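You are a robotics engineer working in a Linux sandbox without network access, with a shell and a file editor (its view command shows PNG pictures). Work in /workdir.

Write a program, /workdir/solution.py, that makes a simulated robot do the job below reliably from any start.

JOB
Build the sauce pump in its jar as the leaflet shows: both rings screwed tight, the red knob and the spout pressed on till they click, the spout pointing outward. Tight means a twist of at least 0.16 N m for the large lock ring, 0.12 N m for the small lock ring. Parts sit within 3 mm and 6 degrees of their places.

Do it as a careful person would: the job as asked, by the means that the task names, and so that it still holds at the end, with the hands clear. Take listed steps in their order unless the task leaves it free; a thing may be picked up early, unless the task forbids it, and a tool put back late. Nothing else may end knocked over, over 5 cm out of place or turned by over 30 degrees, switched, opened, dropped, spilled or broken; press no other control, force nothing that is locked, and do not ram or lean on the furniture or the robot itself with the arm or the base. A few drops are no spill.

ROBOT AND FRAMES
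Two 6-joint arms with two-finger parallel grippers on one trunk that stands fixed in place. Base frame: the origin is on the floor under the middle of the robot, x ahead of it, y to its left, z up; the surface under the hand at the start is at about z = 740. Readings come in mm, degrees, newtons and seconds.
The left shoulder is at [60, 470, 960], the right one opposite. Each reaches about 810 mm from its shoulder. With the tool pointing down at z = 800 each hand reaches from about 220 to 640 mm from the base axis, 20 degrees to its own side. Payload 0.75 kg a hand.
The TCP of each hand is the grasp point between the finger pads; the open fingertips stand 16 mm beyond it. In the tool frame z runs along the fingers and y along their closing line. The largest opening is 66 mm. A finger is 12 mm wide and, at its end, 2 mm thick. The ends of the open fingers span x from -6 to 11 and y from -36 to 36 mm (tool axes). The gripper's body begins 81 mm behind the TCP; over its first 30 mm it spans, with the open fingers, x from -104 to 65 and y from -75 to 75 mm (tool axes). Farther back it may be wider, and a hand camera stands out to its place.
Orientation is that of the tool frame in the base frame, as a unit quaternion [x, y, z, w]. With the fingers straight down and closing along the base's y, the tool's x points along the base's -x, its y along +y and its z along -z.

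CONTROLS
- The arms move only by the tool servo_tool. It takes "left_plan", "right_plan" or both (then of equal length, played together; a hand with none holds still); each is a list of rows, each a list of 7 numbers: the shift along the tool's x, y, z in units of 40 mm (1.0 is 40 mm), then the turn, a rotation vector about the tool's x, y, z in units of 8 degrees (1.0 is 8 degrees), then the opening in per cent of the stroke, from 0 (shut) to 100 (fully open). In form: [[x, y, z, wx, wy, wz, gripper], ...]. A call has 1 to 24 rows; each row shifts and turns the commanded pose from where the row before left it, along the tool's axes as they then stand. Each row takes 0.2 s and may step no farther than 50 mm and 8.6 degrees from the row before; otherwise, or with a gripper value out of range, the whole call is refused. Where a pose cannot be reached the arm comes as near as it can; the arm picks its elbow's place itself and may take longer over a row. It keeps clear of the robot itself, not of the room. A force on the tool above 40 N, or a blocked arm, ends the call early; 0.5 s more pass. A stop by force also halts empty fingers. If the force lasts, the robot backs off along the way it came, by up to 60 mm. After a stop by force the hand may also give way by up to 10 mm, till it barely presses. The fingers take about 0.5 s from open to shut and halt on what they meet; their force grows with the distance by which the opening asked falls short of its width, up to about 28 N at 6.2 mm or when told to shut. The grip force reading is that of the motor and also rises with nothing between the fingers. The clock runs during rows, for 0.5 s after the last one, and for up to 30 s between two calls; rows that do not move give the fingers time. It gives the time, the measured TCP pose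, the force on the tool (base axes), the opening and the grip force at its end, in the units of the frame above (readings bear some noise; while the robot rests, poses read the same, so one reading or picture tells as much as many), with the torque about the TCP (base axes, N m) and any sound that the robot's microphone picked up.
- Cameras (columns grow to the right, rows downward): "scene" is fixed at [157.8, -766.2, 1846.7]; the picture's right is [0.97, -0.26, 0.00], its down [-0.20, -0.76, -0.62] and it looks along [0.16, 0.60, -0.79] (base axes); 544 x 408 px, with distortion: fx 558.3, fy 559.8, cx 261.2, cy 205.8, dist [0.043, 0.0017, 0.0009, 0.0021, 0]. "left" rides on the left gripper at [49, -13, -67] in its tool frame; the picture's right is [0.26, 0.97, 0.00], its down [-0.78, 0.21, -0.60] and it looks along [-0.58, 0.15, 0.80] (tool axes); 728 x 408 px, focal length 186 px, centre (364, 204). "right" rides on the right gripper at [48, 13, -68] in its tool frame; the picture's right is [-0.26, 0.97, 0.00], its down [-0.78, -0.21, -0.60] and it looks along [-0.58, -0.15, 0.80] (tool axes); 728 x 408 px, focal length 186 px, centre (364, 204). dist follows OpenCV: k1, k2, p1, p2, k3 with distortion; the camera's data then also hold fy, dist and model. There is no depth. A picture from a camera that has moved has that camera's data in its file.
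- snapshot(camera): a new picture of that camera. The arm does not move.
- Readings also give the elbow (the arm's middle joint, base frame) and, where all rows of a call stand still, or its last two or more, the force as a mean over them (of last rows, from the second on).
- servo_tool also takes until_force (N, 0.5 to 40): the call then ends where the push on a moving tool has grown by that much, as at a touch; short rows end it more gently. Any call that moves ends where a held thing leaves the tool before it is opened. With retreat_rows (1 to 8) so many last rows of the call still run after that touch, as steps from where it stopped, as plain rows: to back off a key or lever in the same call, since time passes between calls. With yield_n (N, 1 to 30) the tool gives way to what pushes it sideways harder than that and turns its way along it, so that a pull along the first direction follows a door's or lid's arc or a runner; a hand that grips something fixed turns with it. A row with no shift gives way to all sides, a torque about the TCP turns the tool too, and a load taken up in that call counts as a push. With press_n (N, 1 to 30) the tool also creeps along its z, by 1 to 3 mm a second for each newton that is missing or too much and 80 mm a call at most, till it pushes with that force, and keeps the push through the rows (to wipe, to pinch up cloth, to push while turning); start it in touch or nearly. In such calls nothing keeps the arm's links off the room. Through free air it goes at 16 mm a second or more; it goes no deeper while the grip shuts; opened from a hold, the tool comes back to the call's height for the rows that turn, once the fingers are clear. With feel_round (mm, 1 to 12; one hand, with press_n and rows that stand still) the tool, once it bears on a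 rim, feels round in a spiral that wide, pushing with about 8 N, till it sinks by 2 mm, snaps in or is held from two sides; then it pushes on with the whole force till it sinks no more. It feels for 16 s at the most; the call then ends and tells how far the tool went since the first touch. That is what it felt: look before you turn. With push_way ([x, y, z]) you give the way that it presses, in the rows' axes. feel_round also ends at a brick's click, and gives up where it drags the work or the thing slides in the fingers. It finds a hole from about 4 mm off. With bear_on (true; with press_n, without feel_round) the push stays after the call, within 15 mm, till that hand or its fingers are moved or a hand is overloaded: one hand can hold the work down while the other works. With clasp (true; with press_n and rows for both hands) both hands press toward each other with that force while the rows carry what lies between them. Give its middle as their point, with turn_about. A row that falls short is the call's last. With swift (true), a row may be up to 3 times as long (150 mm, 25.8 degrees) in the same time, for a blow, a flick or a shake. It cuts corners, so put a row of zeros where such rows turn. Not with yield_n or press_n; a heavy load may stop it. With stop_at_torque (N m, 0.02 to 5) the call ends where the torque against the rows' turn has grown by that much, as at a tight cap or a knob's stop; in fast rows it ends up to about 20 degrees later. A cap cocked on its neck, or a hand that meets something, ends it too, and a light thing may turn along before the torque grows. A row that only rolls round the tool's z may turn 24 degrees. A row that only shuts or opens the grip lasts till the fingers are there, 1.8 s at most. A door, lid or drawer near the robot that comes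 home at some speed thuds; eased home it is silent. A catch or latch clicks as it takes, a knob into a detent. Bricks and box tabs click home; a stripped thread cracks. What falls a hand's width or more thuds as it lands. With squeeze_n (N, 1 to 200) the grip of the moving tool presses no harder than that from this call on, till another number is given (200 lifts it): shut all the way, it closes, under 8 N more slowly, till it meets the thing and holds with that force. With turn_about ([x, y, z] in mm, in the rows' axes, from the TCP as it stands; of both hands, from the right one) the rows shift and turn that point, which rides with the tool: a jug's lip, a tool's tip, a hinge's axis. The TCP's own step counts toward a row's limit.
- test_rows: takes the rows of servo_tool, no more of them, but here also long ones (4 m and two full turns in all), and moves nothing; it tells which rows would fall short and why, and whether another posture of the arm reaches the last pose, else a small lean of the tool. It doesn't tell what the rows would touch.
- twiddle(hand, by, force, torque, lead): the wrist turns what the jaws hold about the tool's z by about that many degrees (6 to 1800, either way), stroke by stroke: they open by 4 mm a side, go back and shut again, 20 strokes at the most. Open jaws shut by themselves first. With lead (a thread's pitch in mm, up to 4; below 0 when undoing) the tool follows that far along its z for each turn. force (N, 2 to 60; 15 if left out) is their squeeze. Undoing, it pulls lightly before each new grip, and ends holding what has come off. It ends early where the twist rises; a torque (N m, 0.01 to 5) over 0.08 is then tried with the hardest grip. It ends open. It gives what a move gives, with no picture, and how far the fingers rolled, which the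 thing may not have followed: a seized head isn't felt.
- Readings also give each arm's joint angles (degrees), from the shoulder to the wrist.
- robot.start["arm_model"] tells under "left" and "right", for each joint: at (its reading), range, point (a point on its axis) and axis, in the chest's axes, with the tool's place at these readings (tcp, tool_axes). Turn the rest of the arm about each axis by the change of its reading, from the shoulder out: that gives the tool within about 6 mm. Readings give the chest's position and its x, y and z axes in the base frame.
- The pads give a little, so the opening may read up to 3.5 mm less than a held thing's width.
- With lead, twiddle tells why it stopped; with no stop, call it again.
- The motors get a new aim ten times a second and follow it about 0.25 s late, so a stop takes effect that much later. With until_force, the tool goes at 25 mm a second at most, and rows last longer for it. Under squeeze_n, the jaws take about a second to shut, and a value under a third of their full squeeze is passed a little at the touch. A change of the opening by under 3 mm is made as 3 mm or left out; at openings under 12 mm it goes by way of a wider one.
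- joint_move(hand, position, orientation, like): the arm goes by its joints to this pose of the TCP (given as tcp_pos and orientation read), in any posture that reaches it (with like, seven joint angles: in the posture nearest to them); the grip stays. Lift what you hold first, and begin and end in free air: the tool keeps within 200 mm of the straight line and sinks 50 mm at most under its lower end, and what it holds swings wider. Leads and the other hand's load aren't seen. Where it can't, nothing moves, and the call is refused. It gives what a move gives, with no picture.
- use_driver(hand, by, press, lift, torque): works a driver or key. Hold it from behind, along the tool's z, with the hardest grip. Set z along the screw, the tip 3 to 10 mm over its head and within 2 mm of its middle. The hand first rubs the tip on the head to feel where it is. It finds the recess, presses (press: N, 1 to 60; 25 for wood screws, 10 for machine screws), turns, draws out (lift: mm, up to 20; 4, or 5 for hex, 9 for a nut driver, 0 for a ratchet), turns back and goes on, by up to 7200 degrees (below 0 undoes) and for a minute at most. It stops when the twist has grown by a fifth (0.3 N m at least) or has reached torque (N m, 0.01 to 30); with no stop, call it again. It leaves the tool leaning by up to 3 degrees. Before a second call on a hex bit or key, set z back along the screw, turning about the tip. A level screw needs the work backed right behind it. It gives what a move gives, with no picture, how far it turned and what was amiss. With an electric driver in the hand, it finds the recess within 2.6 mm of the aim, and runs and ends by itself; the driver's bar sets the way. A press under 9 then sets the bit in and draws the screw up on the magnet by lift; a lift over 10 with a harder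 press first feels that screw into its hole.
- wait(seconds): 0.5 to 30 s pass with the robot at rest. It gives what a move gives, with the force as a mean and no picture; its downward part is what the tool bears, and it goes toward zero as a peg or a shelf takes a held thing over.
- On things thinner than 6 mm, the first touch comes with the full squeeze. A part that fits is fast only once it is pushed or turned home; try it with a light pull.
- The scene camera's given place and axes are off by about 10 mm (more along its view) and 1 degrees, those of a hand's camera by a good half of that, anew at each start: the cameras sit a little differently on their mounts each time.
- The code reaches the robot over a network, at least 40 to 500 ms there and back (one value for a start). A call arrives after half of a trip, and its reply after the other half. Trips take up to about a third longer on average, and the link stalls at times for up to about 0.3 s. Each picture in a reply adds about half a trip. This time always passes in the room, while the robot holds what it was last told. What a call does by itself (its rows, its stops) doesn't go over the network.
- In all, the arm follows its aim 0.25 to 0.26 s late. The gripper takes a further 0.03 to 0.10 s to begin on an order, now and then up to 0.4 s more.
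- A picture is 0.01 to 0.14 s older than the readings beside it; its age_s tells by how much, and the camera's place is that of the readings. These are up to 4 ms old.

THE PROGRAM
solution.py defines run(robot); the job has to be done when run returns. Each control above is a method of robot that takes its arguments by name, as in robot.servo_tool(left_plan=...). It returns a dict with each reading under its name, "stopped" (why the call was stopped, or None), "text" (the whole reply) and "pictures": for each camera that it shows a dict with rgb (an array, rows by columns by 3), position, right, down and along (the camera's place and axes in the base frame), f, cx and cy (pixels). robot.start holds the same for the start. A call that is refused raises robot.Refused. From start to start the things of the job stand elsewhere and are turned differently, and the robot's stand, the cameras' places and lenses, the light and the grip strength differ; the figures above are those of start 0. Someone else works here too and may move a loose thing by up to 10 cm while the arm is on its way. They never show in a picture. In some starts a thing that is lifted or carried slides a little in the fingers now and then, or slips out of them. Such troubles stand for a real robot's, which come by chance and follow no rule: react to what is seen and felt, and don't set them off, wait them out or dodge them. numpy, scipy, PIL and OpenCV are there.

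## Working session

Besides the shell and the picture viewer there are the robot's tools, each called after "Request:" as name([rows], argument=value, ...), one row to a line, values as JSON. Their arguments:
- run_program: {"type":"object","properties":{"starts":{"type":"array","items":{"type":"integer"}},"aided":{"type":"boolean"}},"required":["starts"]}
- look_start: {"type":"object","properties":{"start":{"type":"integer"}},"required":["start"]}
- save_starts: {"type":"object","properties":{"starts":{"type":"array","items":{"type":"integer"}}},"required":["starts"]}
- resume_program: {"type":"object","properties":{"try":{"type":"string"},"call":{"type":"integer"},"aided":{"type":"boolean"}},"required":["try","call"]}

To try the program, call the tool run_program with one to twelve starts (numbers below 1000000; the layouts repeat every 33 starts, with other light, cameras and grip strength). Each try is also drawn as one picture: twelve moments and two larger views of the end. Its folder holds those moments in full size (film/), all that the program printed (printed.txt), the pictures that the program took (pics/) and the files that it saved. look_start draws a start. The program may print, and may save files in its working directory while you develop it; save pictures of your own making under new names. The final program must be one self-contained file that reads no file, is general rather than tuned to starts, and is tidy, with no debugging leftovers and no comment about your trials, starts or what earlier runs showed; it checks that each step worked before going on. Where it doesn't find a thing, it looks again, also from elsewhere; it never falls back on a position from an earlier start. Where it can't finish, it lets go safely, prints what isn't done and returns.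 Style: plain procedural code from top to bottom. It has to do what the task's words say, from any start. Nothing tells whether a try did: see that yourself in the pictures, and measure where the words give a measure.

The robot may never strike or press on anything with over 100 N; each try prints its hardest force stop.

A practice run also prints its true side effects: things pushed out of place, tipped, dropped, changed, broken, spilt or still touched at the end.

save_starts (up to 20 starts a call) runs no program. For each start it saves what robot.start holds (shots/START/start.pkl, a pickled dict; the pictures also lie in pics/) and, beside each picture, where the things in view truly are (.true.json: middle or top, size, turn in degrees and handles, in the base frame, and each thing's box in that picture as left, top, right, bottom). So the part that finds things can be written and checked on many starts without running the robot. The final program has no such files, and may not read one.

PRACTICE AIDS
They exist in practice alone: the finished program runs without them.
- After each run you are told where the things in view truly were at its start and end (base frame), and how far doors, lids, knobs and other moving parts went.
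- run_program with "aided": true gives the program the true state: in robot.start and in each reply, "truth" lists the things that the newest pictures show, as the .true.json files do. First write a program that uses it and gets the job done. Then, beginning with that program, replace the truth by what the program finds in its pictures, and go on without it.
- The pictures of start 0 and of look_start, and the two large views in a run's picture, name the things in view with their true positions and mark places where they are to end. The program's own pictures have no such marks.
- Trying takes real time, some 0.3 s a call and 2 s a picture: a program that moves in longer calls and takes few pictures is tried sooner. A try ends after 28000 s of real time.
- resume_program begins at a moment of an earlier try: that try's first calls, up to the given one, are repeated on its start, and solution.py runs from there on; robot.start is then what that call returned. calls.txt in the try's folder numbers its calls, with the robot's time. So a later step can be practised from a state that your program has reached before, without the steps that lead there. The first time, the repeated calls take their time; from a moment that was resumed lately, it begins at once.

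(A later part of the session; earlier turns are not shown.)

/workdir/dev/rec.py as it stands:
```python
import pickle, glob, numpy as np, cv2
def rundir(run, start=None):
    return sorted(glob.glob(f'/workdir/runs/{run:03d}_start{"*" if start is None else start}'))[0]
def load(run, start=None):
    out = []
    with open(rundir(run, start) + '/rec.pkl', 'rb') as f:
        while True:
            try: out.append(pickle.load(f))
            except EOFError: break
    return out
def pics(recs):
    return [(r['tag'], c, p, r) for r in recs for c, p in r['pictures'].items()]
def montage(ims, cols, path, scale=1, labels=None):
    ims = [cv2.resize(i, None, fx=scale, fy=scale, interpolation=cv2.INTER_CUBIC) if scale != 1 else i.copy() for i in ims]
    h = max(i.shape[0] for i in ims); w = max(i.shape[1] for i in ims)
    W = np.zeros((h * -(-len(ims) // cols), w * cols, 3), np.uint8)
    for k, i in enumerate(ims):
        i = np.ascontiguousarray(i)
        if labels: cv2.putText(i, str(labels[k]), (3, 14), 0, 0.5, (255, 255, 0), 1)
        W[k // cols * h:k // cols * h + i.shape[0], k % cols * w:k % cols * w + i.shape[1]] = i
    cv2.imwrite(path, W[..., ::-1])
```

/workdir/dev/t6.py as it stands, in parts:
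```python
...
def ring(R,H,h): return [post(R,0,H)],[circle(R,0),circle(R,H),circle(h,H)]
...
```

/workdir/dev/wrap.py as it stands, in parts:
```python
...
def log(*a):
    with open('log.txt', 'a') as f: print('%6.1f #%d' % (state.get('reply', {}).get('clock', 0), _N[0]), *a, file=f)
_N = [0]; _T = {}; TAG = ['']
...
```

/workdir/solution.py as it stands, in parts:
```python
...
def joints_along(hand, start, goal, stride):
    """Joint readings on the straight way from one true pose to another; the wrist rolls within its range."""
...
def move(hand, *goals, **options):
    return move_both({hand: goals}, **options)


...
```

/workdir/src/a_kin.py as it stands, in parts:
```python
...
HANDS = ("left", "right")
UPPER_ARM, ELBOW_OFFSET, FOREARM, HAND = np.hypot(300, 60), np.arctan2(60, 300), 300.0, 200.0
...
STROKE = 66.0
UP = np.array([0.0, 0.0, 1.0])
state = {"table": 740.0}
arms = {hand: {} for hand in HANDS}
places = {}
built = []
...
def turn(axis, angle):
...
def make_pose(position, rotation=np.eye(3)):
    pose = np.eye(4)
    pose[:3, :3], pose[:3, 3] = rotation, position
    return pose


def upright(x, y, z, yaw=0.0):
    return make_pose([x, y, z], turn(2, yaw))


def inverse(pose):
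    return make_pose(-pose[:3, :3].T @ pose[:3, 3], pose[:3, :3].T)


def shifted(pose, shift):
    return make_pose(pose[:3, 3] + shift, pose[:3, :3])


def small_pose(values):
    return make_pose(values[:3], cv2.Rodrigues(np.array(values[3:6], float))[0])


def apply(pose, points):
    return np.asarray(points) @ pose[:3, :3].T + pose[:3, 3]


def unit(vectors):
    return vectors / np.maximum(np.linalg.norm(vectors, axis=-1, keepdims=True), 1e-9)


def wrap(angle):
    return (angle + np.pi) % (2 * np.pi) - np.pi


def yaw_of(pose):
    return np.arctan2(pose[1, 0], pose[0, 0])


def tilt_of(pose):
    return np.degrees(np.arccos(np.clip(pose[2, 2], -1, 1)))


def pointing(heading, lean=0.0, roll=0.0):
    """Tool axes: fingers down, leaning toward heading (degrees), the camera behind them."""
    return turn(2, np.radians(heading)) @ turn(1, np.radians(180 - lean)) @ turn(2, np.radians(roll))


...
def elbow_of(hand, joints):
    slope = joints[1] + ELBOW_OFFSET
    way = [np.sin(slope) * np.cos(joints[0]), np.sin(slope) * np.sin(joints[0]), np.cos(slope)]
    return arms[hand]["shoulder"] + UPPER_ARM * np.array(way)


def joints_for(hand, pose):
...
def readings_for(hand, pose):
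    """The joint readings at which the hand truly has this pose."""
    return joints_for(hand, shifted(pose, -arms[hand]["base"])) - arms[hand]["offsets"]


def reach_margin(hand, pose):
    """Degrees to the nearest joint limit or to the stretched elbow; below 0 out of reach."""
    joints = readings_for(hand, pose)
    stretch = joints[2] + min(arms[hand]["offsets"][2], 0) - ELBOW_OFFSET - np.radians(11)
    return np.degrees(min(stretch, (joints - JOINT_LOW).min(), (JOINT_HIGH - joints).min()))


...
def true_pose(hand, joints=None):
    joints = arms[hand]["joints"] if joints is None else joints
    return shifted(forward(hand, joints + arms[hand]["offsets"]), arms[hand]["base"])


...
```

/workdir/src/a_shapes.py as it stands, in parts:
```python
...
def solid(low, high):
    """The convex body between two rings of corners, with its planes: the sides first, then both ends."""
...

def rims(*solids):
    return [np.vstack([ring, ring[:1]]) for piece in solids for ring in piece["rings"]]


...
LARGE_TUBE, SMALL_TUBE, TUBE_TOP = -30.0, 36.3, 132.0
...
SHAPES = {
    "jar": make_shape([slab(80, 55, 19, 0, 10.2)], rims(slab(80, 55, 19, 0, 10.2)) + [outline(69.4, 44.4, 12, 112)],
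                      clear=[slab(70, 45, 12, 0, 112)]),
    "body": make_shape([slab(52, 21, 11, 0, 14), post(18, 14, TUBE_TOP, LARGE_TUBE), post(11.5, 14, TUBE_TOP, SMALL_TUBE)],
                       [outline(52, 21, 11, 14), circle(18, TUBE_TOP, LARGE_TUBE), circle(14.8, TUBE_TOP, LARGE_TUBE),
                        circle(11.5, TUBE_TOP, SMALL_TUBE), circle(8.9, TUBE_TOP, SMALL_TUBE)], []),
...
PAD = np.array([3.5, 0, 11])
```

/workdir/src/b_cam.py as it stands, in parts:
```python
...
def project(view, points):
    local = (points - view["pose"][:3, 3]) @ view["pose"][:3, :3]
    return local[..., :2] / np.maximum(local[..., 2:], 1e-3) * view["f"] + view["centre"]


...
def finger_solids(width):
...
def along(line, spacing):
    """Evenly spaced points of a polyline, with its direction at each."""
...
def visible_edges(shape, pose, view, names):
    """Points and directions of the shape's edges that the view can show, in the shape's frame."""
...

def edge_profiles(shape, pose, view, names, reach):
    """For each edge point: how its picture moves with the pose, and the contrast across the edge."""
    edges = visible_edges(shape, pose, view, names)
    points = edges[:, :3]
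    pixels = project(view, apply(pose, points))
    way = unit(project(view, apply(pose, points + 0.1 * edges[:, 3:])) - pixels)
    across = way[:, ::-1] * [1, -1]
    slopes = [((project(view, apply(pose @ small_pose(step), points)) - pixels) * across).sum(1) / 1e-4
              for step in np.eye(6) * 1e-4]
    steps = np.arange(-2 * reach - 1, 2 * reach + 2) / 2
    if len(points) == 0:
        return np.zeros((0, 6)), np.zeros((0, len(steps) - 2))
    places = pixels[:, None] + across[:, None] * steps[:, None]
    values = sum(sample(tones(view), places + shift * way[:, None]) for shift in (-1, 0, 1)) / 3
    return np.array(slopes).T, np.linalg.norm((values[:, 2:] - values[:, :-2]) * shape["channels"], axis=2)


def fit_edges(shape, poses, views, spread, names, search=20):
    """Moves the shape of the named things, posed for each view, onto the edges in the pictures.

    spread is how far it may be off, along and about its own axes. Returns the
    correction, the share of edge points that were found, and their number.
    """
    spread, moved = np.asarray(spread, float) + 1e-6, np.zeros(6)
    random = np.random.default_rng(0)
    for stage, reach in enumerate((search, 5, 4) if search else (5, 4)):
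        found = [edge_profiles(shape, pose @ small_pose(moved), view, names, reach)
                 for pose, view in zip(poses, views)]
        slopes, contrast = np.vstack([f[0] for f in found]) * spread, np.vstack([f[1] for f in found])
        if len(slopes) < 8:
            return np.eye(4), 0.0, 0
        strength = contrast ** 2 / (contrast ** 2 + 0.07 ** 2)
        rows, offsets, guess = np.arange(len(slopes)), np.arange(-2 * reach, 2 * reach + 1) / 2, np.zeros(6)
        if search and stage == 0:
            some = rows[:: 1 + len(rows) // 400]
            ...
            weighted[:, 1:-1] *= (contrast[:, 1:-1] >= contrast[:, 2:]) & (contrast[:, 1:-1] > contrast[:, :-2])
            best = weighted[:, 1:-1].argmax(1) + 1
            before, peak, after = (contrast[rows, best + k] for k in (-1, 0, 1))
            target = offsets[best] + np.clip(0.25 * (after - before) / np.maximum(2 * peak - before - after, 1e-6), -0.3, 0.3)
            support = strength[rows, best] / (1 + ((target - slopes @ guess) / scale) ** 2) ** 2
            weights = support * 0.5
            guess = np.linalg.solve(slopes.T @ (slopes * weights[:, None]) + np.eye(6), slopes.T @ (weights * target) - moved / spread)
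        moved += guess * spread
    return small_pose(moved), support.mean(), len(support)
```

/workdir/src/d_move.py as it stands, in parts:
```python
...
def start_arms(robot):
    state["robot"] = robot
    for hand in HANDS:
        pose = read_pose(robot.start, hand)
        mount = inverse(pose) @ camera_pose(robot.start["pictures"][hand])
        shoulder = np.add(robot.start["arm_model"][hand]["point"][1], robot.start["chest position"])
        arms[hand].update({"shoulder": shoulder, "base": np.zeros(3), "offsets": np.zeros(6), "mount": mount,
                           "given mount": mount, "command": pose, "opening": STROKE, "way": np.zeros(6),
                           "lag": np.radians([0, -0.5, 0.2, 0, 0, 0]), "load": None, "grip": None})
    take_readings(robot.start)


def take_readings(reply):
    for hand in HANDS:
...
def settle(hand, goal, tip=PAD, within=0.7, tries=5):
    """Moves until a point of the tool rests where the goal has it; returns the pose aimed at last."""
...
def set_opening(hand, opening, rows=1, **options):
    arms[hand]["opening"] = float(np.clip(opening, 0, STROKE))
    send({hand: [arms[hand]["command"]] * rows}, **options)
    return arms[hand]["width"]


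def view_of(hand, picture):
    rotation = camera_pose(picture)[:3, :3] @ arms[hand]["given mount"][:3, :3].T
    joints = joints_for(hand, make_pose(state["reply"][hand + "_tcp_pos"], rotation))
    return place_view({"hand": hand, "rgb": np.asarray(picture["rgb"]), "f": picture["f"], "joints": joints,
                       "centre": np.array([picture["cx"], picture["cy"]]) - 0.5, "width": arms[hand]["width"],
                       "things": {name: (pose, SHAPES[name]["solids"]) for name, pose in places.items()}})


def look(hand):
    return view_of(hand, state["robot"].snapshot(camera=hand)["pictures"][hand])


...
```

View /workdir/tmp/lay.png

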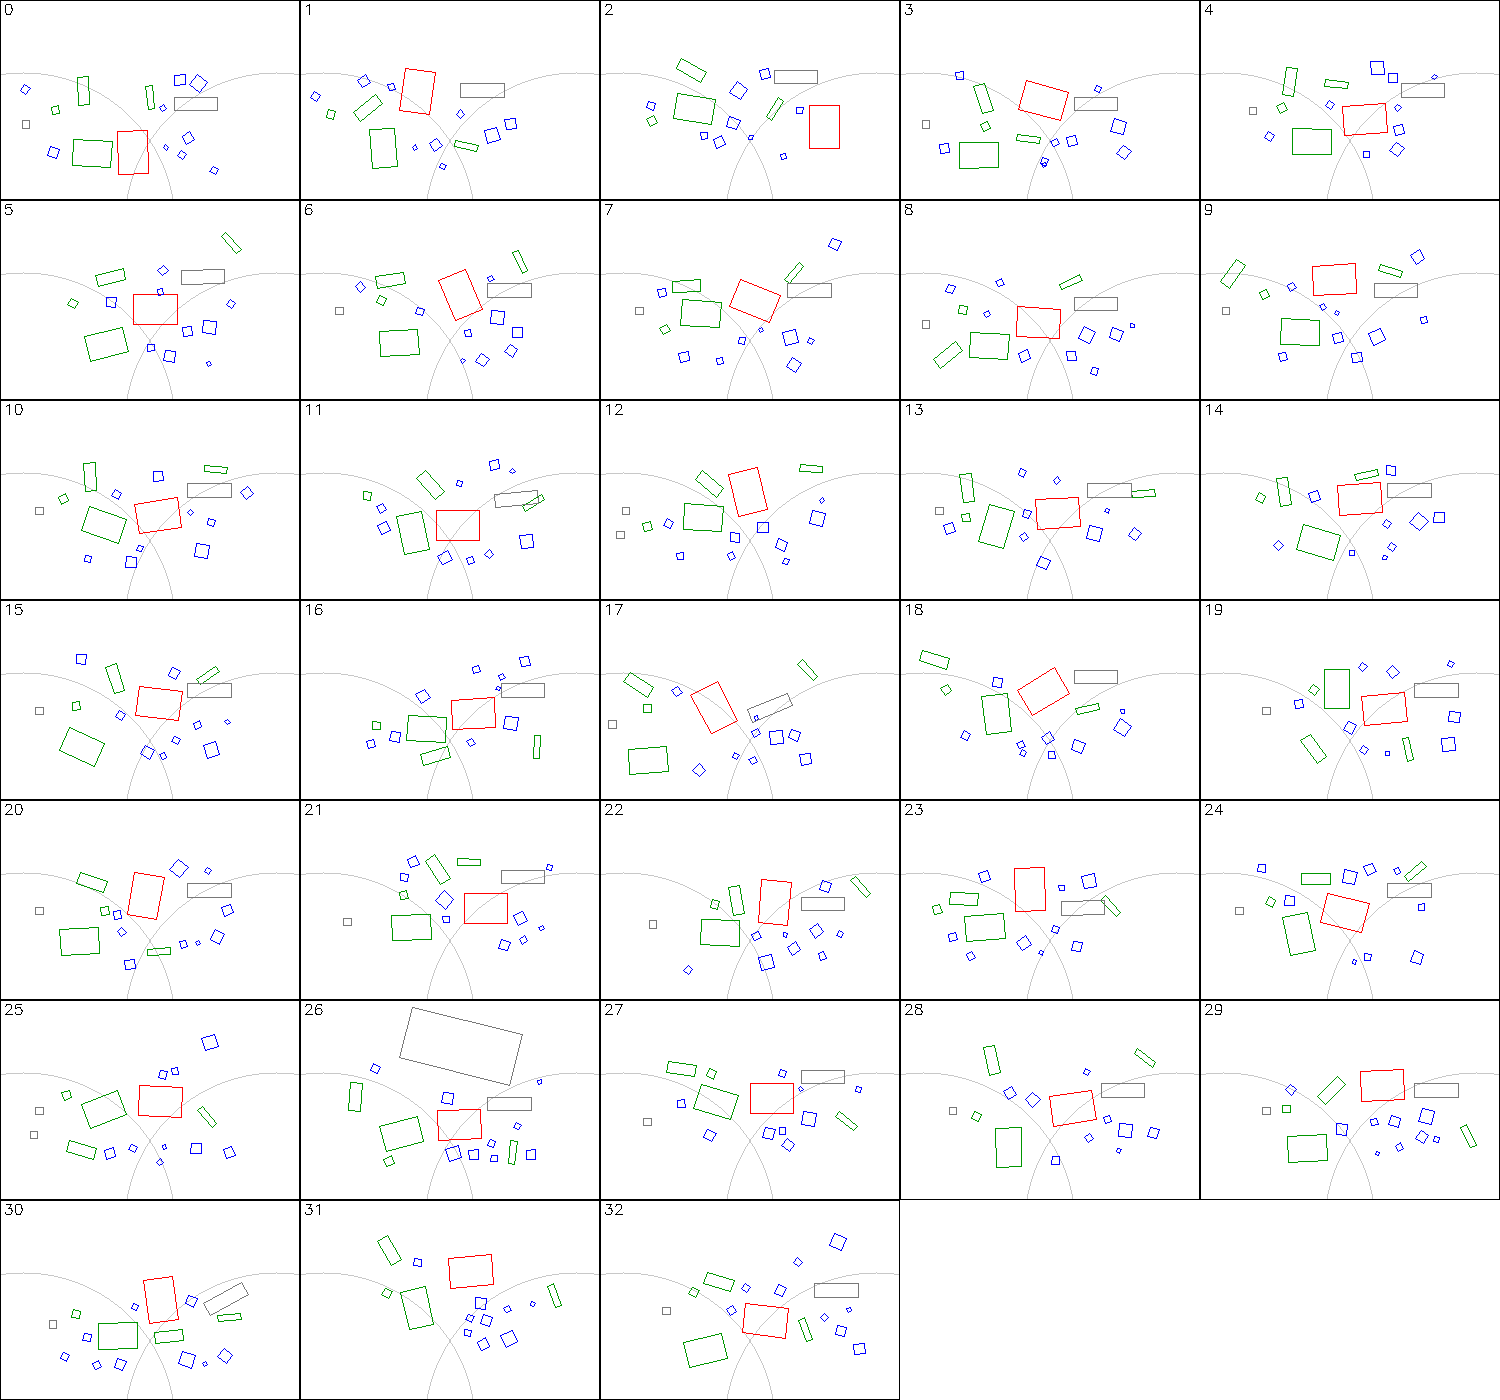

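```bash
cd /workdir; python3 - <<'E'
import re
s=open('src/b_cam.py').read()
s=s.replace('''def edge_profiles(shape, pose, view, names, reach):''','''def edge_profiles(shape, pose, view, names, reach, frame):''')
s=s.replace('''    slopes = [((project(view, apply(pose @ small_pose(step), points)) - pixels) * across).sum(1) / 1e-4
''','''    slopes = [((project(view, apply(pose @ nudge(frame, step), points)) - pixels) * across).sum(1) / 1e-4
''')
s=s.replace('''def fit_edges(shape, poses, views, spread, names, search=20):''','''def fit_edges(shape, poses, views, spread, names, search=20, frame=np.eye(4)):''')
s=s.replace("along and about its own axes. Returns the","along and about the frame's axes. Returns the")
s=s.replace("edge_profiles(shape, pose @ small_pose(moved), view, names, reach)","edge_profiles(shape, pose @ nudge(frame, moved), view, names, reach, frame)")
s=s.replace("return small_pose(moved), support.mean(), len(support)","return nudge(frame, moved), support.mean(), len(support)")
open('src/b_cam.py','w').write(s)
s=open('src/a_kin.py').read()
s=s.replace('''def apply(pose, points):''','''def nudge(frame, values):
    return frame @ small_pose(values) @ inverse(frame)


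def apply(pose, points):''')
open('src/a_kin.py','w').write(s)
s=open('src/a_shapes.py').read()
s=s.replace('''def rims(*solids):''','''def block(x, y, z):
    return solid(*(np.array([[x[i], y[j], height] for i, j in ((0, 0), (1, 0), (1, 1), (0, 1))], float) for height in z))


def rims(*solids):''')
s=s.rstrip()+'''
# The bulky parts of a hand: its camera, its body and its wrist.
PALM = [block((28, 66), (-34, 34), (-81, -56)), block((-104, 65), (-75, 75), (-150, -81)), block((-45, 45), (-45, 45), (-240, -150))]


'''
open('src/a_shapes.py','w').write(s)
E
cat > src/e_plan.py <<'E'
# ---------------------------------------------------------------- keeping clear

@cache
def skin(name):
    """Points all over a part."""
    points = []
    for piece in SHAPES[name]["bulk"]:
        low, high = piece["rings"]
        rings = [low + share * (high - low) for share in np.linspace(0, 1, int(np.linalg.norm(high - low, axis=1).max() / 14) + 2)]
        rings += [high.mean(0) + share * (high - high.mean(0)) for share in (0.25, 0.6)]
        points += [along(np.vstack([ring, ring[:1]]), 5)[:, :3] for ring in rings]
    return np.vstack(points)


def obstacles(*without):
    held = [arms[hand]["load"] for hand in HANDS]
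    return np.vstack([state["clutter"], *(apply(pose, skin(name)) for name, pose in places.items()
                                          if name not in without and name not in held)])


def gap(points, solids):
    """About how far the nearest of the points is from the convex solids."""
    corners = np.vstack([ring for piece in solids for ring in piece["rings"]])
    points = points[((points > corners.min(0) - 40) & (points < corners.max(0) + 40)).all(1)]
    return min((piece["planes"][:, :3] @ points.T + piece["planes"][:, 3:]).max(0).min(initial=40) for piece in solids)


def room(hand, pose, width, points):
    """The gap between the points and the hand at this pose; bulky parts count as 8 mm nearer."""
    local = apply(inverse(pose), points)
    floor = apply(pose, np.vstack([piece["rings"][1] for piece in PALM]))[:, 2].min() - state["table"]
    wrist, elbow = pose[:3, 3] - HAND * pose[:3, 2], elbow_of(hand, joints_for(hand, pose))
    high = points[points[:, 2] > min(wrist[2], elbow[2]) - 90] - wrist
    share = np.clip(high @ (elbow - wrist) / FOREARM ** 2, 0, 1)
    forearm = np.linalg.norm(high - share[:, None] * (elbow - wrist), axis=1).min(initial=100) - 45
    return min(gap(local, finger_solids(round(width))), min(gap(local, PALM), floor, forearm) - 8)


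def pose_cost(hand, pose, rise, width, points):
    """How awkward it is to come down to this pose from above; endless where it cannot be done."""
    margin = min(reach_margin(hand, shifted(pose, height * UP)) for height in (0, rise))
    if margin < 2:
        return np.inf
    free = min(room(hand, shifted(pose, height * UP), width, points) for height in (0, 30))
    return np.inf if free < 1.5 else 20 / (margin + 2) + 20 / (free + 1) + (readings_for(hand, pose)[5] / 2.5) ** 2


def raised(hand, pose, height):
    """The pose lifted to the height, drawn in and straightened as far as the arm needs it."""
    pose = shifted(pose, max(height - pose[2, 3], 0) * UP)
    inward = unit((arms[hand]["shoulder"] - pose[:3, 3]) * [1, 1, 0])
    lean = Rotation.align_vectors(-UP, pose[:3, 2])[0].as_rotvec()
    for pull in range(0, 300, 15):
        for share in (0, 0.35, 0.7, 1):
            trial = make_pose(pose[:3, 3] + pull * inward, Rotation.from_rotvec(share * lean).as_matrix() @ pose[:3, :3])
            if reach_margin(hand, trial) > 2:
                return trial
    return pose


def route_room(hand, poses, points):
    """The least gap of the hand and its load on the way through the poses; near both ends less will do."""
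    arm = arms[hand]
    path = [true_pose(hand, joints) for start, goal in zip(poses, poses[1:]) for joints in joints_along(hand, start, goal, 25)]
    least = 40
    for pose in path:
        free = room(hand, pose, arm["width"], points)
        if arm["load"]:
            load, shape = pose @ arm["grip"], SHAPES[arm["load"]]
            free = min(free, gap(apply(inverse(load), points), shape["bulk"]), apply(load, shape["corners"])[:, 2].min() - state["table"])
        from_end = min(np.linalg.norm(pose[:3, 3] - end[:3, 3]) for end in (poses[0], poses[-1]))
        least = min(least, free + max(0, 22 - from_end / 3), 40 if reach_margin(hand, pose) > -1 else -20)
    return least


def home_pose(hand):
    return make_pose([300, arms[hand]["shoulder"][1] * 0.85, state["table"] + 260], pointing(0))


def route(hand, goal):
    """The lowest way to the goal that passes well over everything."""
    start, points = true_pose(hand), obstacles()
    low = min(start[2, 3], goal[2, 3])
    ways = [[raised(hand, start, low + rise), raised(hand, goal, low + rise)] for rise in (0, 40, 80, 130, 180, 240, 300)]
    ways = [[]] + ways + [[first, raised(hand, home_pose(hand), first[2, 3]), last] for first, last in ways]
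    best = (-np.inf, [])
    for way in ways:
        best = max(best, (route_room(hand, [start, *way, goal], points), way), key=lambda found: found[0])
        if best[0] > 20:
            break
    if best[0] < 2:
        raise RuntimeError("no clear way for the %s hand" % hand)
    return [pose for pose in best[1] if min(abs(pose - end).max() for end in (start, goal)) > 0.01] + [goal]


def go(hand, goal):
    stopped = move(hand, *route(hand, goal), stride=25.0 if arms[hand]["load"] else 40.0)
    if stopped and stopped != "out of reach":
        raise RuntimeError("the %s hand was stopped: %s" % (hand, stopped))


def make_way(hand):
    """Takes the other hand to its own side."""
    other = HANDS[hand == "left"]
    if abs(true_pose(other)[1, 3]) < 330:
        go(other, home_pose(other))


# ---------------------------------------------------------------- choosing grasps

# Where each part is taken, how wide it is there, and the headings of the hand that suit it.
ANY = range(0, 360, 15)
GRIPS = {
    "jar": [((0, side * 43.5, 92), 3, (0, 180)) for side in (1, -1)] + [((side * 68.5, 0, 92), 3, (90, 270)) for side in (1, -1)],
    "body": [((LARGE_TUBE, 0, 118), 36, ANY)], "large ball": [((0, 0, 9), 19, ANY)], "small ball": [((0, 0, 7.5), 14, ANY)],
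    "spring": [((0, 0, 32), 27, ANY)], "rod": [((0, 0, 88), 10, ANY)], "lid": [((0, 0, 17), 50, (0, 180))],
    "bush": [((0, 0, 18.5), 17, ANY)], "large ring": [((0, 0, 15), 47, ANY)], "small ring": [((0, 0, 9), 33, ANY)],
    "first collar": [((0, 0, 7.5), 24, ANY)], "second collar": [((0, 0, 7.5), 24, ANY)],
    "spout": [((0, 0, 23.5), 23, (90, 270))], "knob": [((0, 0, 9.5), 40, ANY)],
}
ROUND = [name for name in SHAPES if name not in ("jar", "body", "lid", "spout")]
HOVER = 22.0


def grasps(name, leans):
    for point, width, headings in GRIPS[name]:
        for heading in headings:
            for lean in leans:
                rotation = pointing(heading, lean)
                yield make_pose(point - rotation @ PAD, rotation), width


def turns_of(pose, step=15):
    return [pose @ upright(0, 0, 0, angle) for angle in np.radians(range(0, 360, step))]


def hover_rise(name, place, grasp):
    """How far over the grasp the fingertips are clear of the part."""
    return apply(place, SHAPES[name]["corners"])[:, 2].max() - apply(place @ grasp, PAD)[2] + HOVER + 6


def plan(name, place, goals, rise, leans=(0, 15, 30, 45, -15, -30), hands=HANDS):
    """The least awkward way to take a part from its place to one of the goals, or None."""
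    around = obstacles(name)
    scenes = np.vstack([around, apply(place, skin(name))]), around
    known, best = {}, {"cost": np.inf}

    def cost(hand, pose, height, width, scene):
        key = hand, scene, (pose.round(2) + 0.0).tobytes()
        if key not in known:
            known[key] = pose_cost(hand, pose, height, width, scenes[scene]) + (np.arccos(np.clip(-pose[2, 2], -1, 1)) / 0.55) ** 2
        return known[key]

    for hand in hands:
        for grasp, width in grasps(name, leans):
            taking = cost(hand, place @ grasp, hover_rise(name, place, grasp), min(width + 14, STROKE), 0)
            for goal in goals if taking < best["cost"] and abs((place @ grasp)[2, 1]) < 0.3 else []:
                total = taking + cost(hand, goal @ grasp, rise + HOVER, width + 8, 1)
                if total < best["cost"]:
                    best = {"cost": total, "hand": hand, "grasp": grasp, "width": width, "goal": goal}
    return best if "hand" in best else None


E
cat > dev/aid.py <<'E'
import os as _os
NAMES = {'pump jar': 'jar', 'pump body': 'body', 'large valve ball': 'large ball', 'small valve ball': 'small ball', 'pump spring': 'spring',
         'piston rod': 'rod', 'pump lid': 'lid', 'guide bush': 'bush', 'portion collar': 'first collar', 'portion collar 2': 'second collar',
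         'large lock ring': 'large ring', 'small lock ring': 'small ring', 'plunger knob': 'knob', 'pump spout': 'spout'}
def truth_places(T):
    clutter = [np.zeros((0, 3))]
    for n, t in T.items():
        c = np.array(t['centre'], float); yaw = np.radians(t['yaw'])
        if n in NAMES:
            m = NAMES[n]
            places[m] = upright(c[0], c[1], 740, 0 if m in ROUND else yaw)
            if m == 'spout':
                R = turn(2, yaw) @ turn(0, np.radians(t['tilt'])); places[m] = make_pose(c - R @ [31, 0, 33], R)
        elif max(t['size']) < 200:
            g = np.stack(np.meshgrid(*[np.linspace(-s / 2, s / 2, int(s / 8) + 2) for s in t['size']]), -1).reshape(-1, 3)
            clutter.append(apply(upright(*c, yaw), g))
    state['clutter'] = np.vstack(clutter)
def checkpoint(tag=''):
    d = ({k: v for k, v in state.items() if k != 'robot'}, arms, places, built)
    _pk.dump(d, open('ck_%d.pkl' % _N[0], 'wb')); log('CHECKPOINT', tag)
def restore(robot, path):
    s, a, p, b = _pk.load(open(path, 'rb')); state.update(s); state['robot'] = robot
    for h in HANDS: arms[h].update(a[h])
    places.update(p); built.extend(b); _N[0] = int(path.split('_')[-1][:-4])
def say_truth(*names):
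    for n, m in NAMES.items():
        if m in names and n in _T: log('      truth', m, _T[n]['centre'], 'yaw', _T[n]['yaw'], 'tilt', _T[n]['tilt'])
def ps(pose): return '%s yaw %.1f tilt %.1f' % (pose[:3, 3], np.degrees(yaw_of(pose)), tilt_of(pose))
E
cat > dev/build.sh <<'E'
#!/bin/sh
cd /workdir; cat src/[a-y]_*.py dev/wrap.py dev/aid.py "$1" > solution.py; python3 -m py_compile solution.py
E
head -5 runs/012_start0/calls.txt; tail -3 runs/012_start0/calls.txt; python3 - <<'E'
import sys; sys.path.insert(0,'dev')
from rec import *
R=load(12,0); print(R[0]['truth'][0]); print([ (r['n'],r['call'][0],len(r.get('truth') or [])) for r in R[:8]]); print(R[2]['text'])
E
```

```text
1 3.0 s servo_tool
2 3.0 s snapshot
3 3.1 s snapshot
4 5.5 s servo_tool
5 5.6 s snapshot
25 28.6 s servo_tool
26 28.6 s snapshot
27 28.7 s snapshot
{'name': 'pump jar', 'centre': [326.0, 63.0, 796.0], 'size': [160.0, 110.0, 112.0], 'yaw': -179.0, 'tilt': 0, 'foot_top_z': [740.0, 852.0]}
[(0, 'start', 16), (1, 'servo_tool', 16), (2, 'snapshot', 16), (3, 'snapshot', 16), (4, 'servo_tool', 16), (5, 'snapshot', 16), (6, 'snapshot', 16), (7, 'servo_tool', 16)]
taken
```

```bash
cd /workdir; cat > src/g_hand.py <<'E'
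# ---------------------------------------------------------------- handling

def refit(name, views, spread, search=14):
    """Corrects the place of a part from pictures; returns the share of its edges that were found."""
    before = places[name]
    correction, share, count = fit_edges(SHAPES[name], [before] * len(views), views, spread, [name], search)
    places[name] = before @ correction
    log('   refit', name, ps(places[name]), 'moved', correction[:3, 3], 'share %.2f n %d' % (share, count))  #dev
    return share


def refit_load(hand, views, search=10):
    """Corrects how the load sits between the fingers."""
    arm = arms[hand]
    correction, share, count = fit_edges(SHAPES[arm["load"]], [view["tool"] @ arm["grip"] for view in views], views,
                                         [2, 0.7, 1.5, 0.015, 0.04, 0.02], [arm["load"]], search,
                                         inverse(arm["grip"]) @ make_pose(PAD))
    frame = inverse(arm["grip"]) @ make_pose(PAD); c = inverse(frame) @ correction @ frame  #dev
    log('   in hand', arm["load"], c[:3, 3], np.degrees(Rotation.from_matrix(c[:3, :3]).as_rotvec()), 'share %.2f n %d' % (share, count))  #dev
    arm["grip"] = arm["grip"] @ correction
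    places[arm["load"]] = true_pose(hand) @ arm["grip"]
    return share


def resting_spread(name, shift):
    return [shift, shift, 1.0, 0, 0, 0 if name in ROUND else shift / 150]


def pick(name, way):
    hand, grasp, arm = way["hand"], way["grasp"], arms[way["hand"]]
    TAG[0] = 'pick ' + name; log('PICK', name, hand, 'cost %.1f' % way["cost"], ps(places[name] @ grasp))  #dev
    make_way(hand)
    lift = hover_rise(name, places[name], grasp) * UP
    arm["opening"] = STROKE
    go(hand, shifted(places[name] @ grasp, lift))
    refit(name, [look(hand)], resting_spread(name, 5))
    arm["opening"] = min(way["width"] + 14, STROKE)
    settle(hand, shifted(places[name] @ grasp, lift), within=1.2)
    move(hand, places[name] @ grasp, stride=12)
    settle(hand, places[name] @ grasp, within=0.9)
    log('   at grasp, miss', apply(true_pose(hand), PAD) - apply(places[name] @ grasp, PAD))  #dev
    width = set_opening(hand, 0)
    log('   width', width, state["reply"][hand + "_finger_force"])  #dev
    grip = inverse(true_pose(hand)) @ places[name]
    arm.update(load=name, grip=shifted(grip, [0, -apply(grip @ grasp, PAD)[1], 0]))
    move(hand, shifted(true_pose(hand), 30 * UP), stride=12)
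    refit_load(hand, [look(hand)])
    say_truth(name); log('      mine', ps(places[name]), 'width', arm["width"])  #dev


def viewpoint(hand, pose, target):
    """A pose near the given one from which the camera sees the target past the load."""
    arm, found = arms[hand], []
    side = unit(pose[:3, 1] * [1, 1, 0])
    points = obstacles()
    for ahead, aside in ((20, 0), (35, 0), (15, 45), (15, -45), (0, 90), (0, -90)):
        tool = shifted(pose, ahead * np.cross(side, UP) + aside * side + 6 * UP)
        if reach_margin(hand, tool) > 1 and room(hand, tool, arm["width"], points) > 5:
            things = {name: (tool @ arm["grip"] if name == arm["load"] else place, SHAPES[name]["solids"]) for name, place in places.items()}
            view = {**state["view"], "tool": tool, "pose": tool @ arm["mount"], "width": arm["width"], "things": things}
            found.append((len(visible_edges(SHAPES[target], places[target], view, [target])) / (1 + abs(aside) / 70 + ahead / 200), tool))
    return max(found, key=lambda item: item[0])[1] if found else pose


def tool_for(hand, pose):
    return pose @ inverse(arms[hand]["grip"])


def let_go(hand, width):
    arm = arms[hand]
    name, arm["load"] = arm["load"], None
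    set_opening(hand, width + 9, rows=2)
    top = max(apply(places[name], SHAPES[name]["corners"])[:, 2].max(), true_pose(hand)[2, 3])
    move(hand, shifted(true_pose(hand), (top + 36 - true_pose(hand)[2, 3]) * UP), stride=15)


E
sed -i 's/^def view_of(hand, picture):/def view_of(hand, picture):/' src/d_move.py
python3 - <<'E'
s=open('/workdir/src/d_move.py').read()
s=s.replace('''    take_readings(robot.start)

''','''    take_readings(robot.start)
    state["view"] = view_of("left", robot.start["pictures"]["left"])

''',1)
open('/workdir/src/d_move.py','w').write(s)
E
cat > dev/e9.py <<'E'
def insert(name, target, seat, rise, release=0.0, tspread=None, yaws=None, leans=(0,15,30,45,-15,-30), tip=(0,0,0), keep=False):
    base = places[target] @ seat
    goals = turns_of(base) if name in ROUND else [base @ upright(0,0,0,a) for a in (yaws or [0])]
    t=_time.process_time(); way = plan(name, places[name], goals, rise, leans); log('plan', name, '%.1f s' % (_time.process_time()-t))
    hand = way['hand']; seat = inverse(places[target]) @ way['goal']
    pick(name, way); TAG[0] = 'put ' + name
    at = lambda h: tool_for(hand, shifted(places[target] @ seat, h * UP))
    go(hand, viewpoint(hand, at(rise + HOVER), target))
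    v = [look(hand)]
    sp = tspread or [4,4,1.5,0,0,0.03]
    refit(target, v, sp); refit_load(hand, v, 6)
    settle(hand, at(rise + 8), apply(arms[hand]['grip'], tip))
    v = [look(hand)]
    refit(target, v, np.array(sp)/4, 0); refit_load(hand, v, 0)
    settle(hand, at(rise + 8), apply(arms[hand]['grip'], tip), within=0.5)
    rel = lambda: inverse(places[target] @ seat) @ places[name]
    log('   hover', ps(rel())); say_truth(name, target)
    for h in [rise - 6, release] if rise - 6 > release else [release]:
        st = move(hand, at(h), stride=8, free=False)
        log('   down to', h, st, ps(rel()), 'force', arms[hand]['force']); look(hand); say_truth(name, target)
        if rel()[2,3] > h + 4: break
    if keep: return hand, way
    let_go(hand, way['width']); look(hand); say_truth(name, target); built.append(name)
    places[name] = places[target] @ seat
    checkpoint(name)
def main(robot):
    start_arms(robot)
    cal = _pk.load(open('/workdir/tmp/cal12_0.pkl','rb'))
    for h in HANDS: arms[h].update(cal[h])
    truth_places(_T)
    insert('body', 'jar', upright(0,0,12), 100, yaws=[0,np.pi])
    insert('large ball', 'body', upright(LARGE_TUBE,0,TUBE_TOP), 0, -1)
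    insert('small ball', 'body', upright(SMALL_TUBE,0,TUBE_TOP), 0, -0.5)
    for n in ('large ball','small ball'): places[n] = shifted(places[n], -100*UP)
    insert('spring', 'body', upright(LARGE_TUBE,0,TUBE_TOP-22), 22)
    places['spring'] = shifted(places['spring'], -60*UP)
    insert('rod', 'body', upright(LARGE_TUBE,0,TUBE_TOP-45), 45)
E
sh dev/build.sh dev/e9.py
```

```text
(no output)
```

Request:
run_program(starts=[0], aided=true)

```text
start 0: the program ran to its end; ended at 165 s after 151 calls; force stops 0; side effects: none; picture: runs/013_start0/film.png
truly, at the start (base frame, mm): pump jar middle [326.0, 63.0, 796.0], turned -179.0 degrees; pump body middle [553.0, 246.0, 806.0], turned -177.0 degrees; large valve ball middle [491.0, -47.0, 749.0], turned -145.0 degrees; small valve ball middle [345.0, -59.0, 747.0], turned 137.0 degrees; pump spring middle [559.0, 462.0, 762.0], turned -37.0 degrees; piston rod middle [482.0, 350.0, 798.0], turned 99.0 degrees; pump lid middle [322.0, 214.0, 751.0], turned -93.0 degrees; guide bush middle [326.0, 357.0, 751.0], turned -18.0 degrees; portion collar middle [317.0, -120.0, 745.0], turned -129.0 degrees; portion collar middle [259.0, -238.0, 745.0], turned 151.0 degrees; large lock ring middle [582.0, -180.0, 754.0], turned -37.0 degrees; small lock ring middle [380.0, -142.0, 747.0], turned -59.0 degrees; plunger knob middle [594.0, -111.0, 751.0], turned 93.0 degrees; pump spout middle [529.0, -1.0, 751.0], turned 6.0 degrees; drying block middle [505.0, -170.0, 750.0], turned -90.0 degrees; wooden grip middle [430.0, 460.0, 780.0], turned 90.0 degrees
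truly, at the end (base frame, mm): pump jar middle [326.0, 63.0, 796.0], turned -179.0 degrees; pump body middle [326.0, 64.0, 822.0], turned -179.0 degrees; small valve ball middle [290.0, 63.0, 848.0], turned 138.0 degrees; piston rod middle [356.0, 65.0, 851.0], turned 69.0 degrees; pump lid middle [322.0, 214.0, 751.0], turned -93.0 degrees; guide bush middle [326.0, 357.0, 751.0], turned -18.0 degrees; portion collar middle [317.0, -120.0, 745.0], turned -129.0 degrees; portion collar middle [259.0, -238.0, 745.0], turned 151.0 degrees; large lock ring middle [582.0, -180.0, 754.0], turned -37.0 degrees; small lock ring middle [380.0, -142.0, 747.0], turned -59.0 degrees; plunger knob middle [594.0, -111.0, 751.0], turned 93.0 degrees; pump spout middle [529.0, -1.0, 751.0], turned 6.0 degrees; drying block middle [505.0, -170.0, 750.0], turned -90.0 degrees; sauce pump leaflet middle [749.0, -13.0, 873.0], turned -86.0 degrees; drip tray middle [490.0, -685.0, 750.0], turned -90.0 degrees
```

```bash
cd /workdir; cut -c1-220 runs/013_start0/log.txt
```

```text
   0.0 #0 plan body 0.4 s
   0.0 #0 PICK body left cost 5.6 [585.56 245.23 869.  ] yaw 138.0 tilt 180.0
   5.0 #3    refit body [555.28 241.87 739.23] yaw -176.9 tilt 0.0 moved [-2.07  4.25 -0.77] share 0.52 n 145
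  13.5 #11    at grasp, miss [0.08 0.13 0.3 ]
  14.5 #12    width 34.8 28.5
  15.9 #14    in hand body [ 0.31 -0.11  0.14] [ 0.47  0.13 -0.06] share 0.48 n 154
  15.9 #14       truth body [552.0, 247.0, 832.0] yaw -177.0 tilt 1
  15.9 #14       mine [552.39 242.01 765.41] yaw -176.9 tilt 0.9 width 34.8
  20.6 #16    refit jar [324.6   68.76 740.1 ] yaw -179.2 tilt 0.0 moved [ 1.29 -5.78  0.1 ] share 0.34 n 39
  20.6 #16    in hand body [-0.17  0.19 -1.13] [-0.54 -0.73  0.01] share 0.38 n 155
  26.0 #22    refit jar [324.61  68.95 740.09] yaw -179.2 tilt 0.0 moved [-0.01 -0.19 -0.  ] share 0.04 n 75
  26.0 #22    in hand body [-0.05 -0.01 -0.11] [ 0.01 -0.11  0.01] share 0.38 n 156
  30.9 #27    hover [  0.11  -0.18 108.07] yaw -0.2 tilt 0.2
  30.9 #27       truth jar [326.0, 63.0, 796.0] yaw -179.0 tilt 0
  30.9 #27       truth body [323.0, 73.0, 926.0] yaw -179.0 tilt 0
  32.1 #28    down to 94 None [-0.45  1.   98.99] yaw -0.2 tilt 0.4 force [ 1.4 -1.3 -1.7]
  32.1 #29       truth jar [326.0, 63.0, 796.0] yaw -179.0 tilt 0
  32.1 #29       truth body [324.0, 72.0, 917.0] yaw -179.0 tilt 0
  34.5 #32       truth jar [326.0, 63.0, 796.0] yaw -179.0 tilt 0
  34.5 #32       truth body [326.0, 64.0, 822.0] yaw -179.0 tilt 0
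  34.5 #32 CHECKPOINT body
  34.5 #32 plan large ball 0.2 s
  34.5 #32 PICK large ball right cost 9.0 [491.27 -46.54 760.53] yaw -120.0 tilt 165.0
  40.7 #35    refit large ball [492.27 -50.97 739.95] yaw -0.0 tilt 0.0 moved [ 1.27 -3.97 -0.05] share 0.62 n 24
  49.4 #43    at grasp, miss [-0.25  0.2   0.99]
  50.4 #44    width 17.4 28.2
  51.7 #46    in hand large ball [-0.24 -0.37 -0.38] [-0.04  0.05 -0.02] share 0.45 n 31
  51.7 #46       truth large ball [491.0, -46.0, 775.0] yaw -145.0 tilt 1
  51.7 #46       mine [492.02 -49.39 765.94] yaw -0.0 tilt 0.2 width 17.4
  54.3 #48    refit body [326.14  60.91 754.17] yaw -179.0 tilt 0.0 moved [-1.42  8.06  2.08] share 0.56 n 92
  54.3 #48    in hand large ball [-0.31  0.23  0.17] [0.03 0.26 0.02] share 0.26 n 31
  59.6 #54    refit body [326.37  60.69 754.31] yaw -179.4 tilt 0.0 moved [-0.23  0.23  0.14] share 0.52 n 123
  59.6 #54    in hand large ball [0.16 0.25 0.21] [ 0.03 -0.15  0.01] share 0.35 n 30
  64.6 #59    hover [-0.01 -0.65  7.98] yaw -0.3 tilt 0.3
  64.6 #59       truth body [326.0, 64.0, 822.0] yaw -179.0 tilt 0
  64.6 #59       truth large ball [355.0, 63.0, 904.0] yaw -160.0 tilt 0
  65.8 #60    down to -1 None [ 0.92 -0.36 -1.36] yaw 0.0 tilt 0.3 force [2.7 3.1 1.7]
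  65.8 #61       truth body [326.0, 64.0, 822.0] yaw -179.0 tilt 0
  65.8 #61       truth large ball [356.0, 63.0, 895.0] yaw -159.0 tilt 1
  65.8 #62    >> servo_tool None ['heard: thud']
  68.4 #64       truth body [326.0, 64.0, 822.0] yaw -179.0 tilt 0
  68.4 #64       truth large ball [355.0, 64.0, 781.0] yaw -170.0 tilt 123
  68.4 #64 CHECKPOINT large ball
  68.4 #64 plan small ball 0.4 s
  68.4 #64 PICK small ball right cost 11.0 [348.11 -64.39 757.22] yaw 120.0 tilt 165.0
  73.4 #66    refit small ball [345.13 -62.85 740.01] yaw 0.0 tilt 0.0 moved [ 0.13 -3.85  0.01] share 0.60 n 15
  81.6 #74    at grasp, miss [0.17 1.01 0.67]
  82.6 #75    width 12.2 28.2
  84.0 #77    in hand small ball [-1.23 -0.14 -0.37] [-0.    0.12 -0.  ] share 0.43 n 22
  84.0 #77       truth small ball [346.0, -60.0, 774.0] yaw 137.0 tilt 3
  84.0 #77       mine [346.61 -64.98 765.93] yaw 0.1 tilt 0.5 width 12.2
  86.9 #79    refit body [326.38  59.9  754.67] yaw -179.1 tilt 0.0 moved [0.   0.79 0.36] share 0.56 n 126
  86.9 #79    in hand small ball [ 0.06 -0.01 -0.06] [-0.   -0.06 -0.  ] share 0.29 n 22
  92.1 #85    refit body [326.82  59.65 754.69] yaw -178.9 tilt 0.0 moved [-0.44  0.26  0.02] share 0.56 n 89
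  92.1 #85    in hand small ball [-0.18  0.06  0.07] [-0.    0.04 -0.  ] share 0.33 n 22
  95.2 #88    hover [0.05 0.22 7.99] yaw 0.0 tilt 0.2
  95.2 #88       truth body [326.0, 64.0, 822.0] yaw -179.0 tilt 0
  95.2 #88       truth small ball [290.0, 64.0, 903.0] yaw 138.0 tilt 3
  96.4 #89    down to -0.5 None [-0.05 -0.4   1.9 ] yaw -0.0 tilt 0.2 force [0.1 0.4 1.2]
  96.4 #90       truth body [326.0, 64.0, 822.0] yaw -179.0 tilt 0
  96.4 #90       truth small ball [290.0, 63.0, 897.0] yaw 138.0 tilt 3
  99.0 #93       truth body [326.0, 64.0, 822.0] yaw -179.0 tilt 0
  99.0 #93       truth small ball [290.0, 63.0, 848.0] yaw 138.0 tilt 3
  99.0 #93 CHECKPOINT small ball
  99.0 #93 plan spring 0.4 s
  99.0 #93 PICK spring left cost 6.9 [562.38 461.09 783.  ] yaw 165.0 tilt 180.0
 105.4 #96    refit spring [558.73 462.49 740.  ] yaw 0.0 tilt 0.0 moved [-0.27  0.49 -0.  ] share 0.00 n 98
 110.9 #101    at grasp, miss [ 0.33 -0.56  1.14]
 111.9 #102    width 0.0 18.4
 113.3 #104    in hand spring [-0.97 -0.02 -0.19] [-0.    0.35 -0.01] share 0.03 n 71
 113.3 #104       truth spring [470.0, 447.0, 762.0] yaw -39.0 tilt 0
 113.3 #104       mine [556.78 461.53 764.05] yaw -0.4 tilt 1.0 width 0.0
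 119.9 #107    refit body [326.58  60.82 754.58] yaw -179.7 tilt 0.0 moved [ 0.22 -1.17 -0.11] share 0.53 n 113
 119.9 #107    in hand spring [-0.22 -0.12  0.01] [0.   0.05 0.01] share 0.08 n 72
 125.1 #113    refit body [326.42  60.46 754.66] yaw -179.7 tilt 0.0 moved [0.16 0.36 0.08] share 0.55 n 123
 125.1 #113    in hand spring [-0.21  0.19 -0.38] [-0.19  2.06 -0.01] share 0.22 n 70
 128.2 #116    hover [-0.01  0.41 30.47] yaw 0.2 tilt 0.3
 128.2 #116       truth body [326.0, 64.0, 822.0] yaw -179.0 tilt 0
 128.2 #116       truth spring [470.0, 447.0, 762.0] yaw -39.0 tilt 0
 129.3 #117    down to 16 None [ 1.24  0.56 20.77] yaw -0.1 tilt 0.9 force [ 1.1 -1.4  1.7]
 129.3 #118       truth body [326.0, 64.0, 822.0] yaw -179.0 tilt 0
 129.3 #118       truth spring [470.0, 447.0, 762.0] yaw -39.0 tilt 0
 132.0 #121       truth body [326.0, 64.0, 822.0] yaw -179.0 tilt 0
 132.0 #121       truth spring [470.0, 447.0, 762.0] yaw -39.0 tilt 0
 132.0 #121 CHECKPOINT spring
 132.0 #121 plan rod 0.4 s
 132.0 #121 PICK rod left cost 4.2 [485.03 348.25 839.  ] yaw 150.0 tilt 180.0
 135.0 #123    refit rod [485.5  346.13 739.87] yaw 0.0 tilt 0.0 moved [ 3.5  -3.87 -0.13] share 0.47 n 129
 141.3 #128    at grasp, miss [ 0.37 -0.59 -0.8 ]
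 142.3 #129    width 8.9 28.3
 143.7 #131    in hand rod [-0.63  0.36  0.42] [-0.39 -0.52  0.01] share 0.45 n 154
 143.7 #131       truth rod [480.0, 351.0, 823.0] yaw 99.0 tilt 1
 143.7 #131       mine [483.61 347.49 765.35] yaw 0.0 tilt 0.3 width 8.9
 148.3 #133    refit body [326.89  60.57 754.74] yaw -179.7 tilt 0.0 moved [-0.47 -0.11  0.08] share 0.58 n 103
 148.3 #133    in hand rod [-0.25  0.04  0.55] [ 0.19  0.12 -0.  ] share 0.40 n 153
 153.6 #139    refit body [326.69  60.69 754.76] yaw -179.8 tilt 0.0 moved [ 0.2  -0.13  0.02] share 0.58 n 102
 153.6 #139    in hand rod [ 0.14 -0.01  0.02] [-0.    0.78  0.01] share 0.36 n 152
 158.6 #144    hover [ 0.41 -0.13 55.71] yaw 0.1 tilt 0.2
 158.6 #144       truth body [326.0, 64.0, 822.0] yaw -179.0 tilt 0
 158.6 #144       truth rod [356.0, 64.0, 956.0] yaw 69.0 tilt 0
 159.9 #145    down to 39 None [ 0.56  1.18 36.08] yaw -0.1 tilt 0.3 force [ 4.5 -6.4 -0.2]
 159.9 #146       truth body [326.0, 64.0, 822.0] yaw -179.0 tilt 0
 159.9 #146       truth rod [356.0, 65.0, 937.0] yaw 69.0 tilt 0
 161.8 #147    down to 0.0 None [0.83 0.62 3.59] yaw -0.1 tilt 0.5 force [ 0.5 -0.6  0.6]
 161.8 #148       truth body [326.0, 64.0, 822.0] yaw -179.0 tilt 0
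 161.8 #148       truth rod [356.0, 65.0, 904.0] yaw 69.0 tilt 1
 164.6 #151       truth body [326.0, 64.0, 822.0] yaw -179.0 tilt 0
 164.6 #151       truth rod [356.0, 65.0, 851.0] yaw 69.0 tilt 0
 164.6 #151 CHECKPOINT rod
 164.6 #151 real time 187
```

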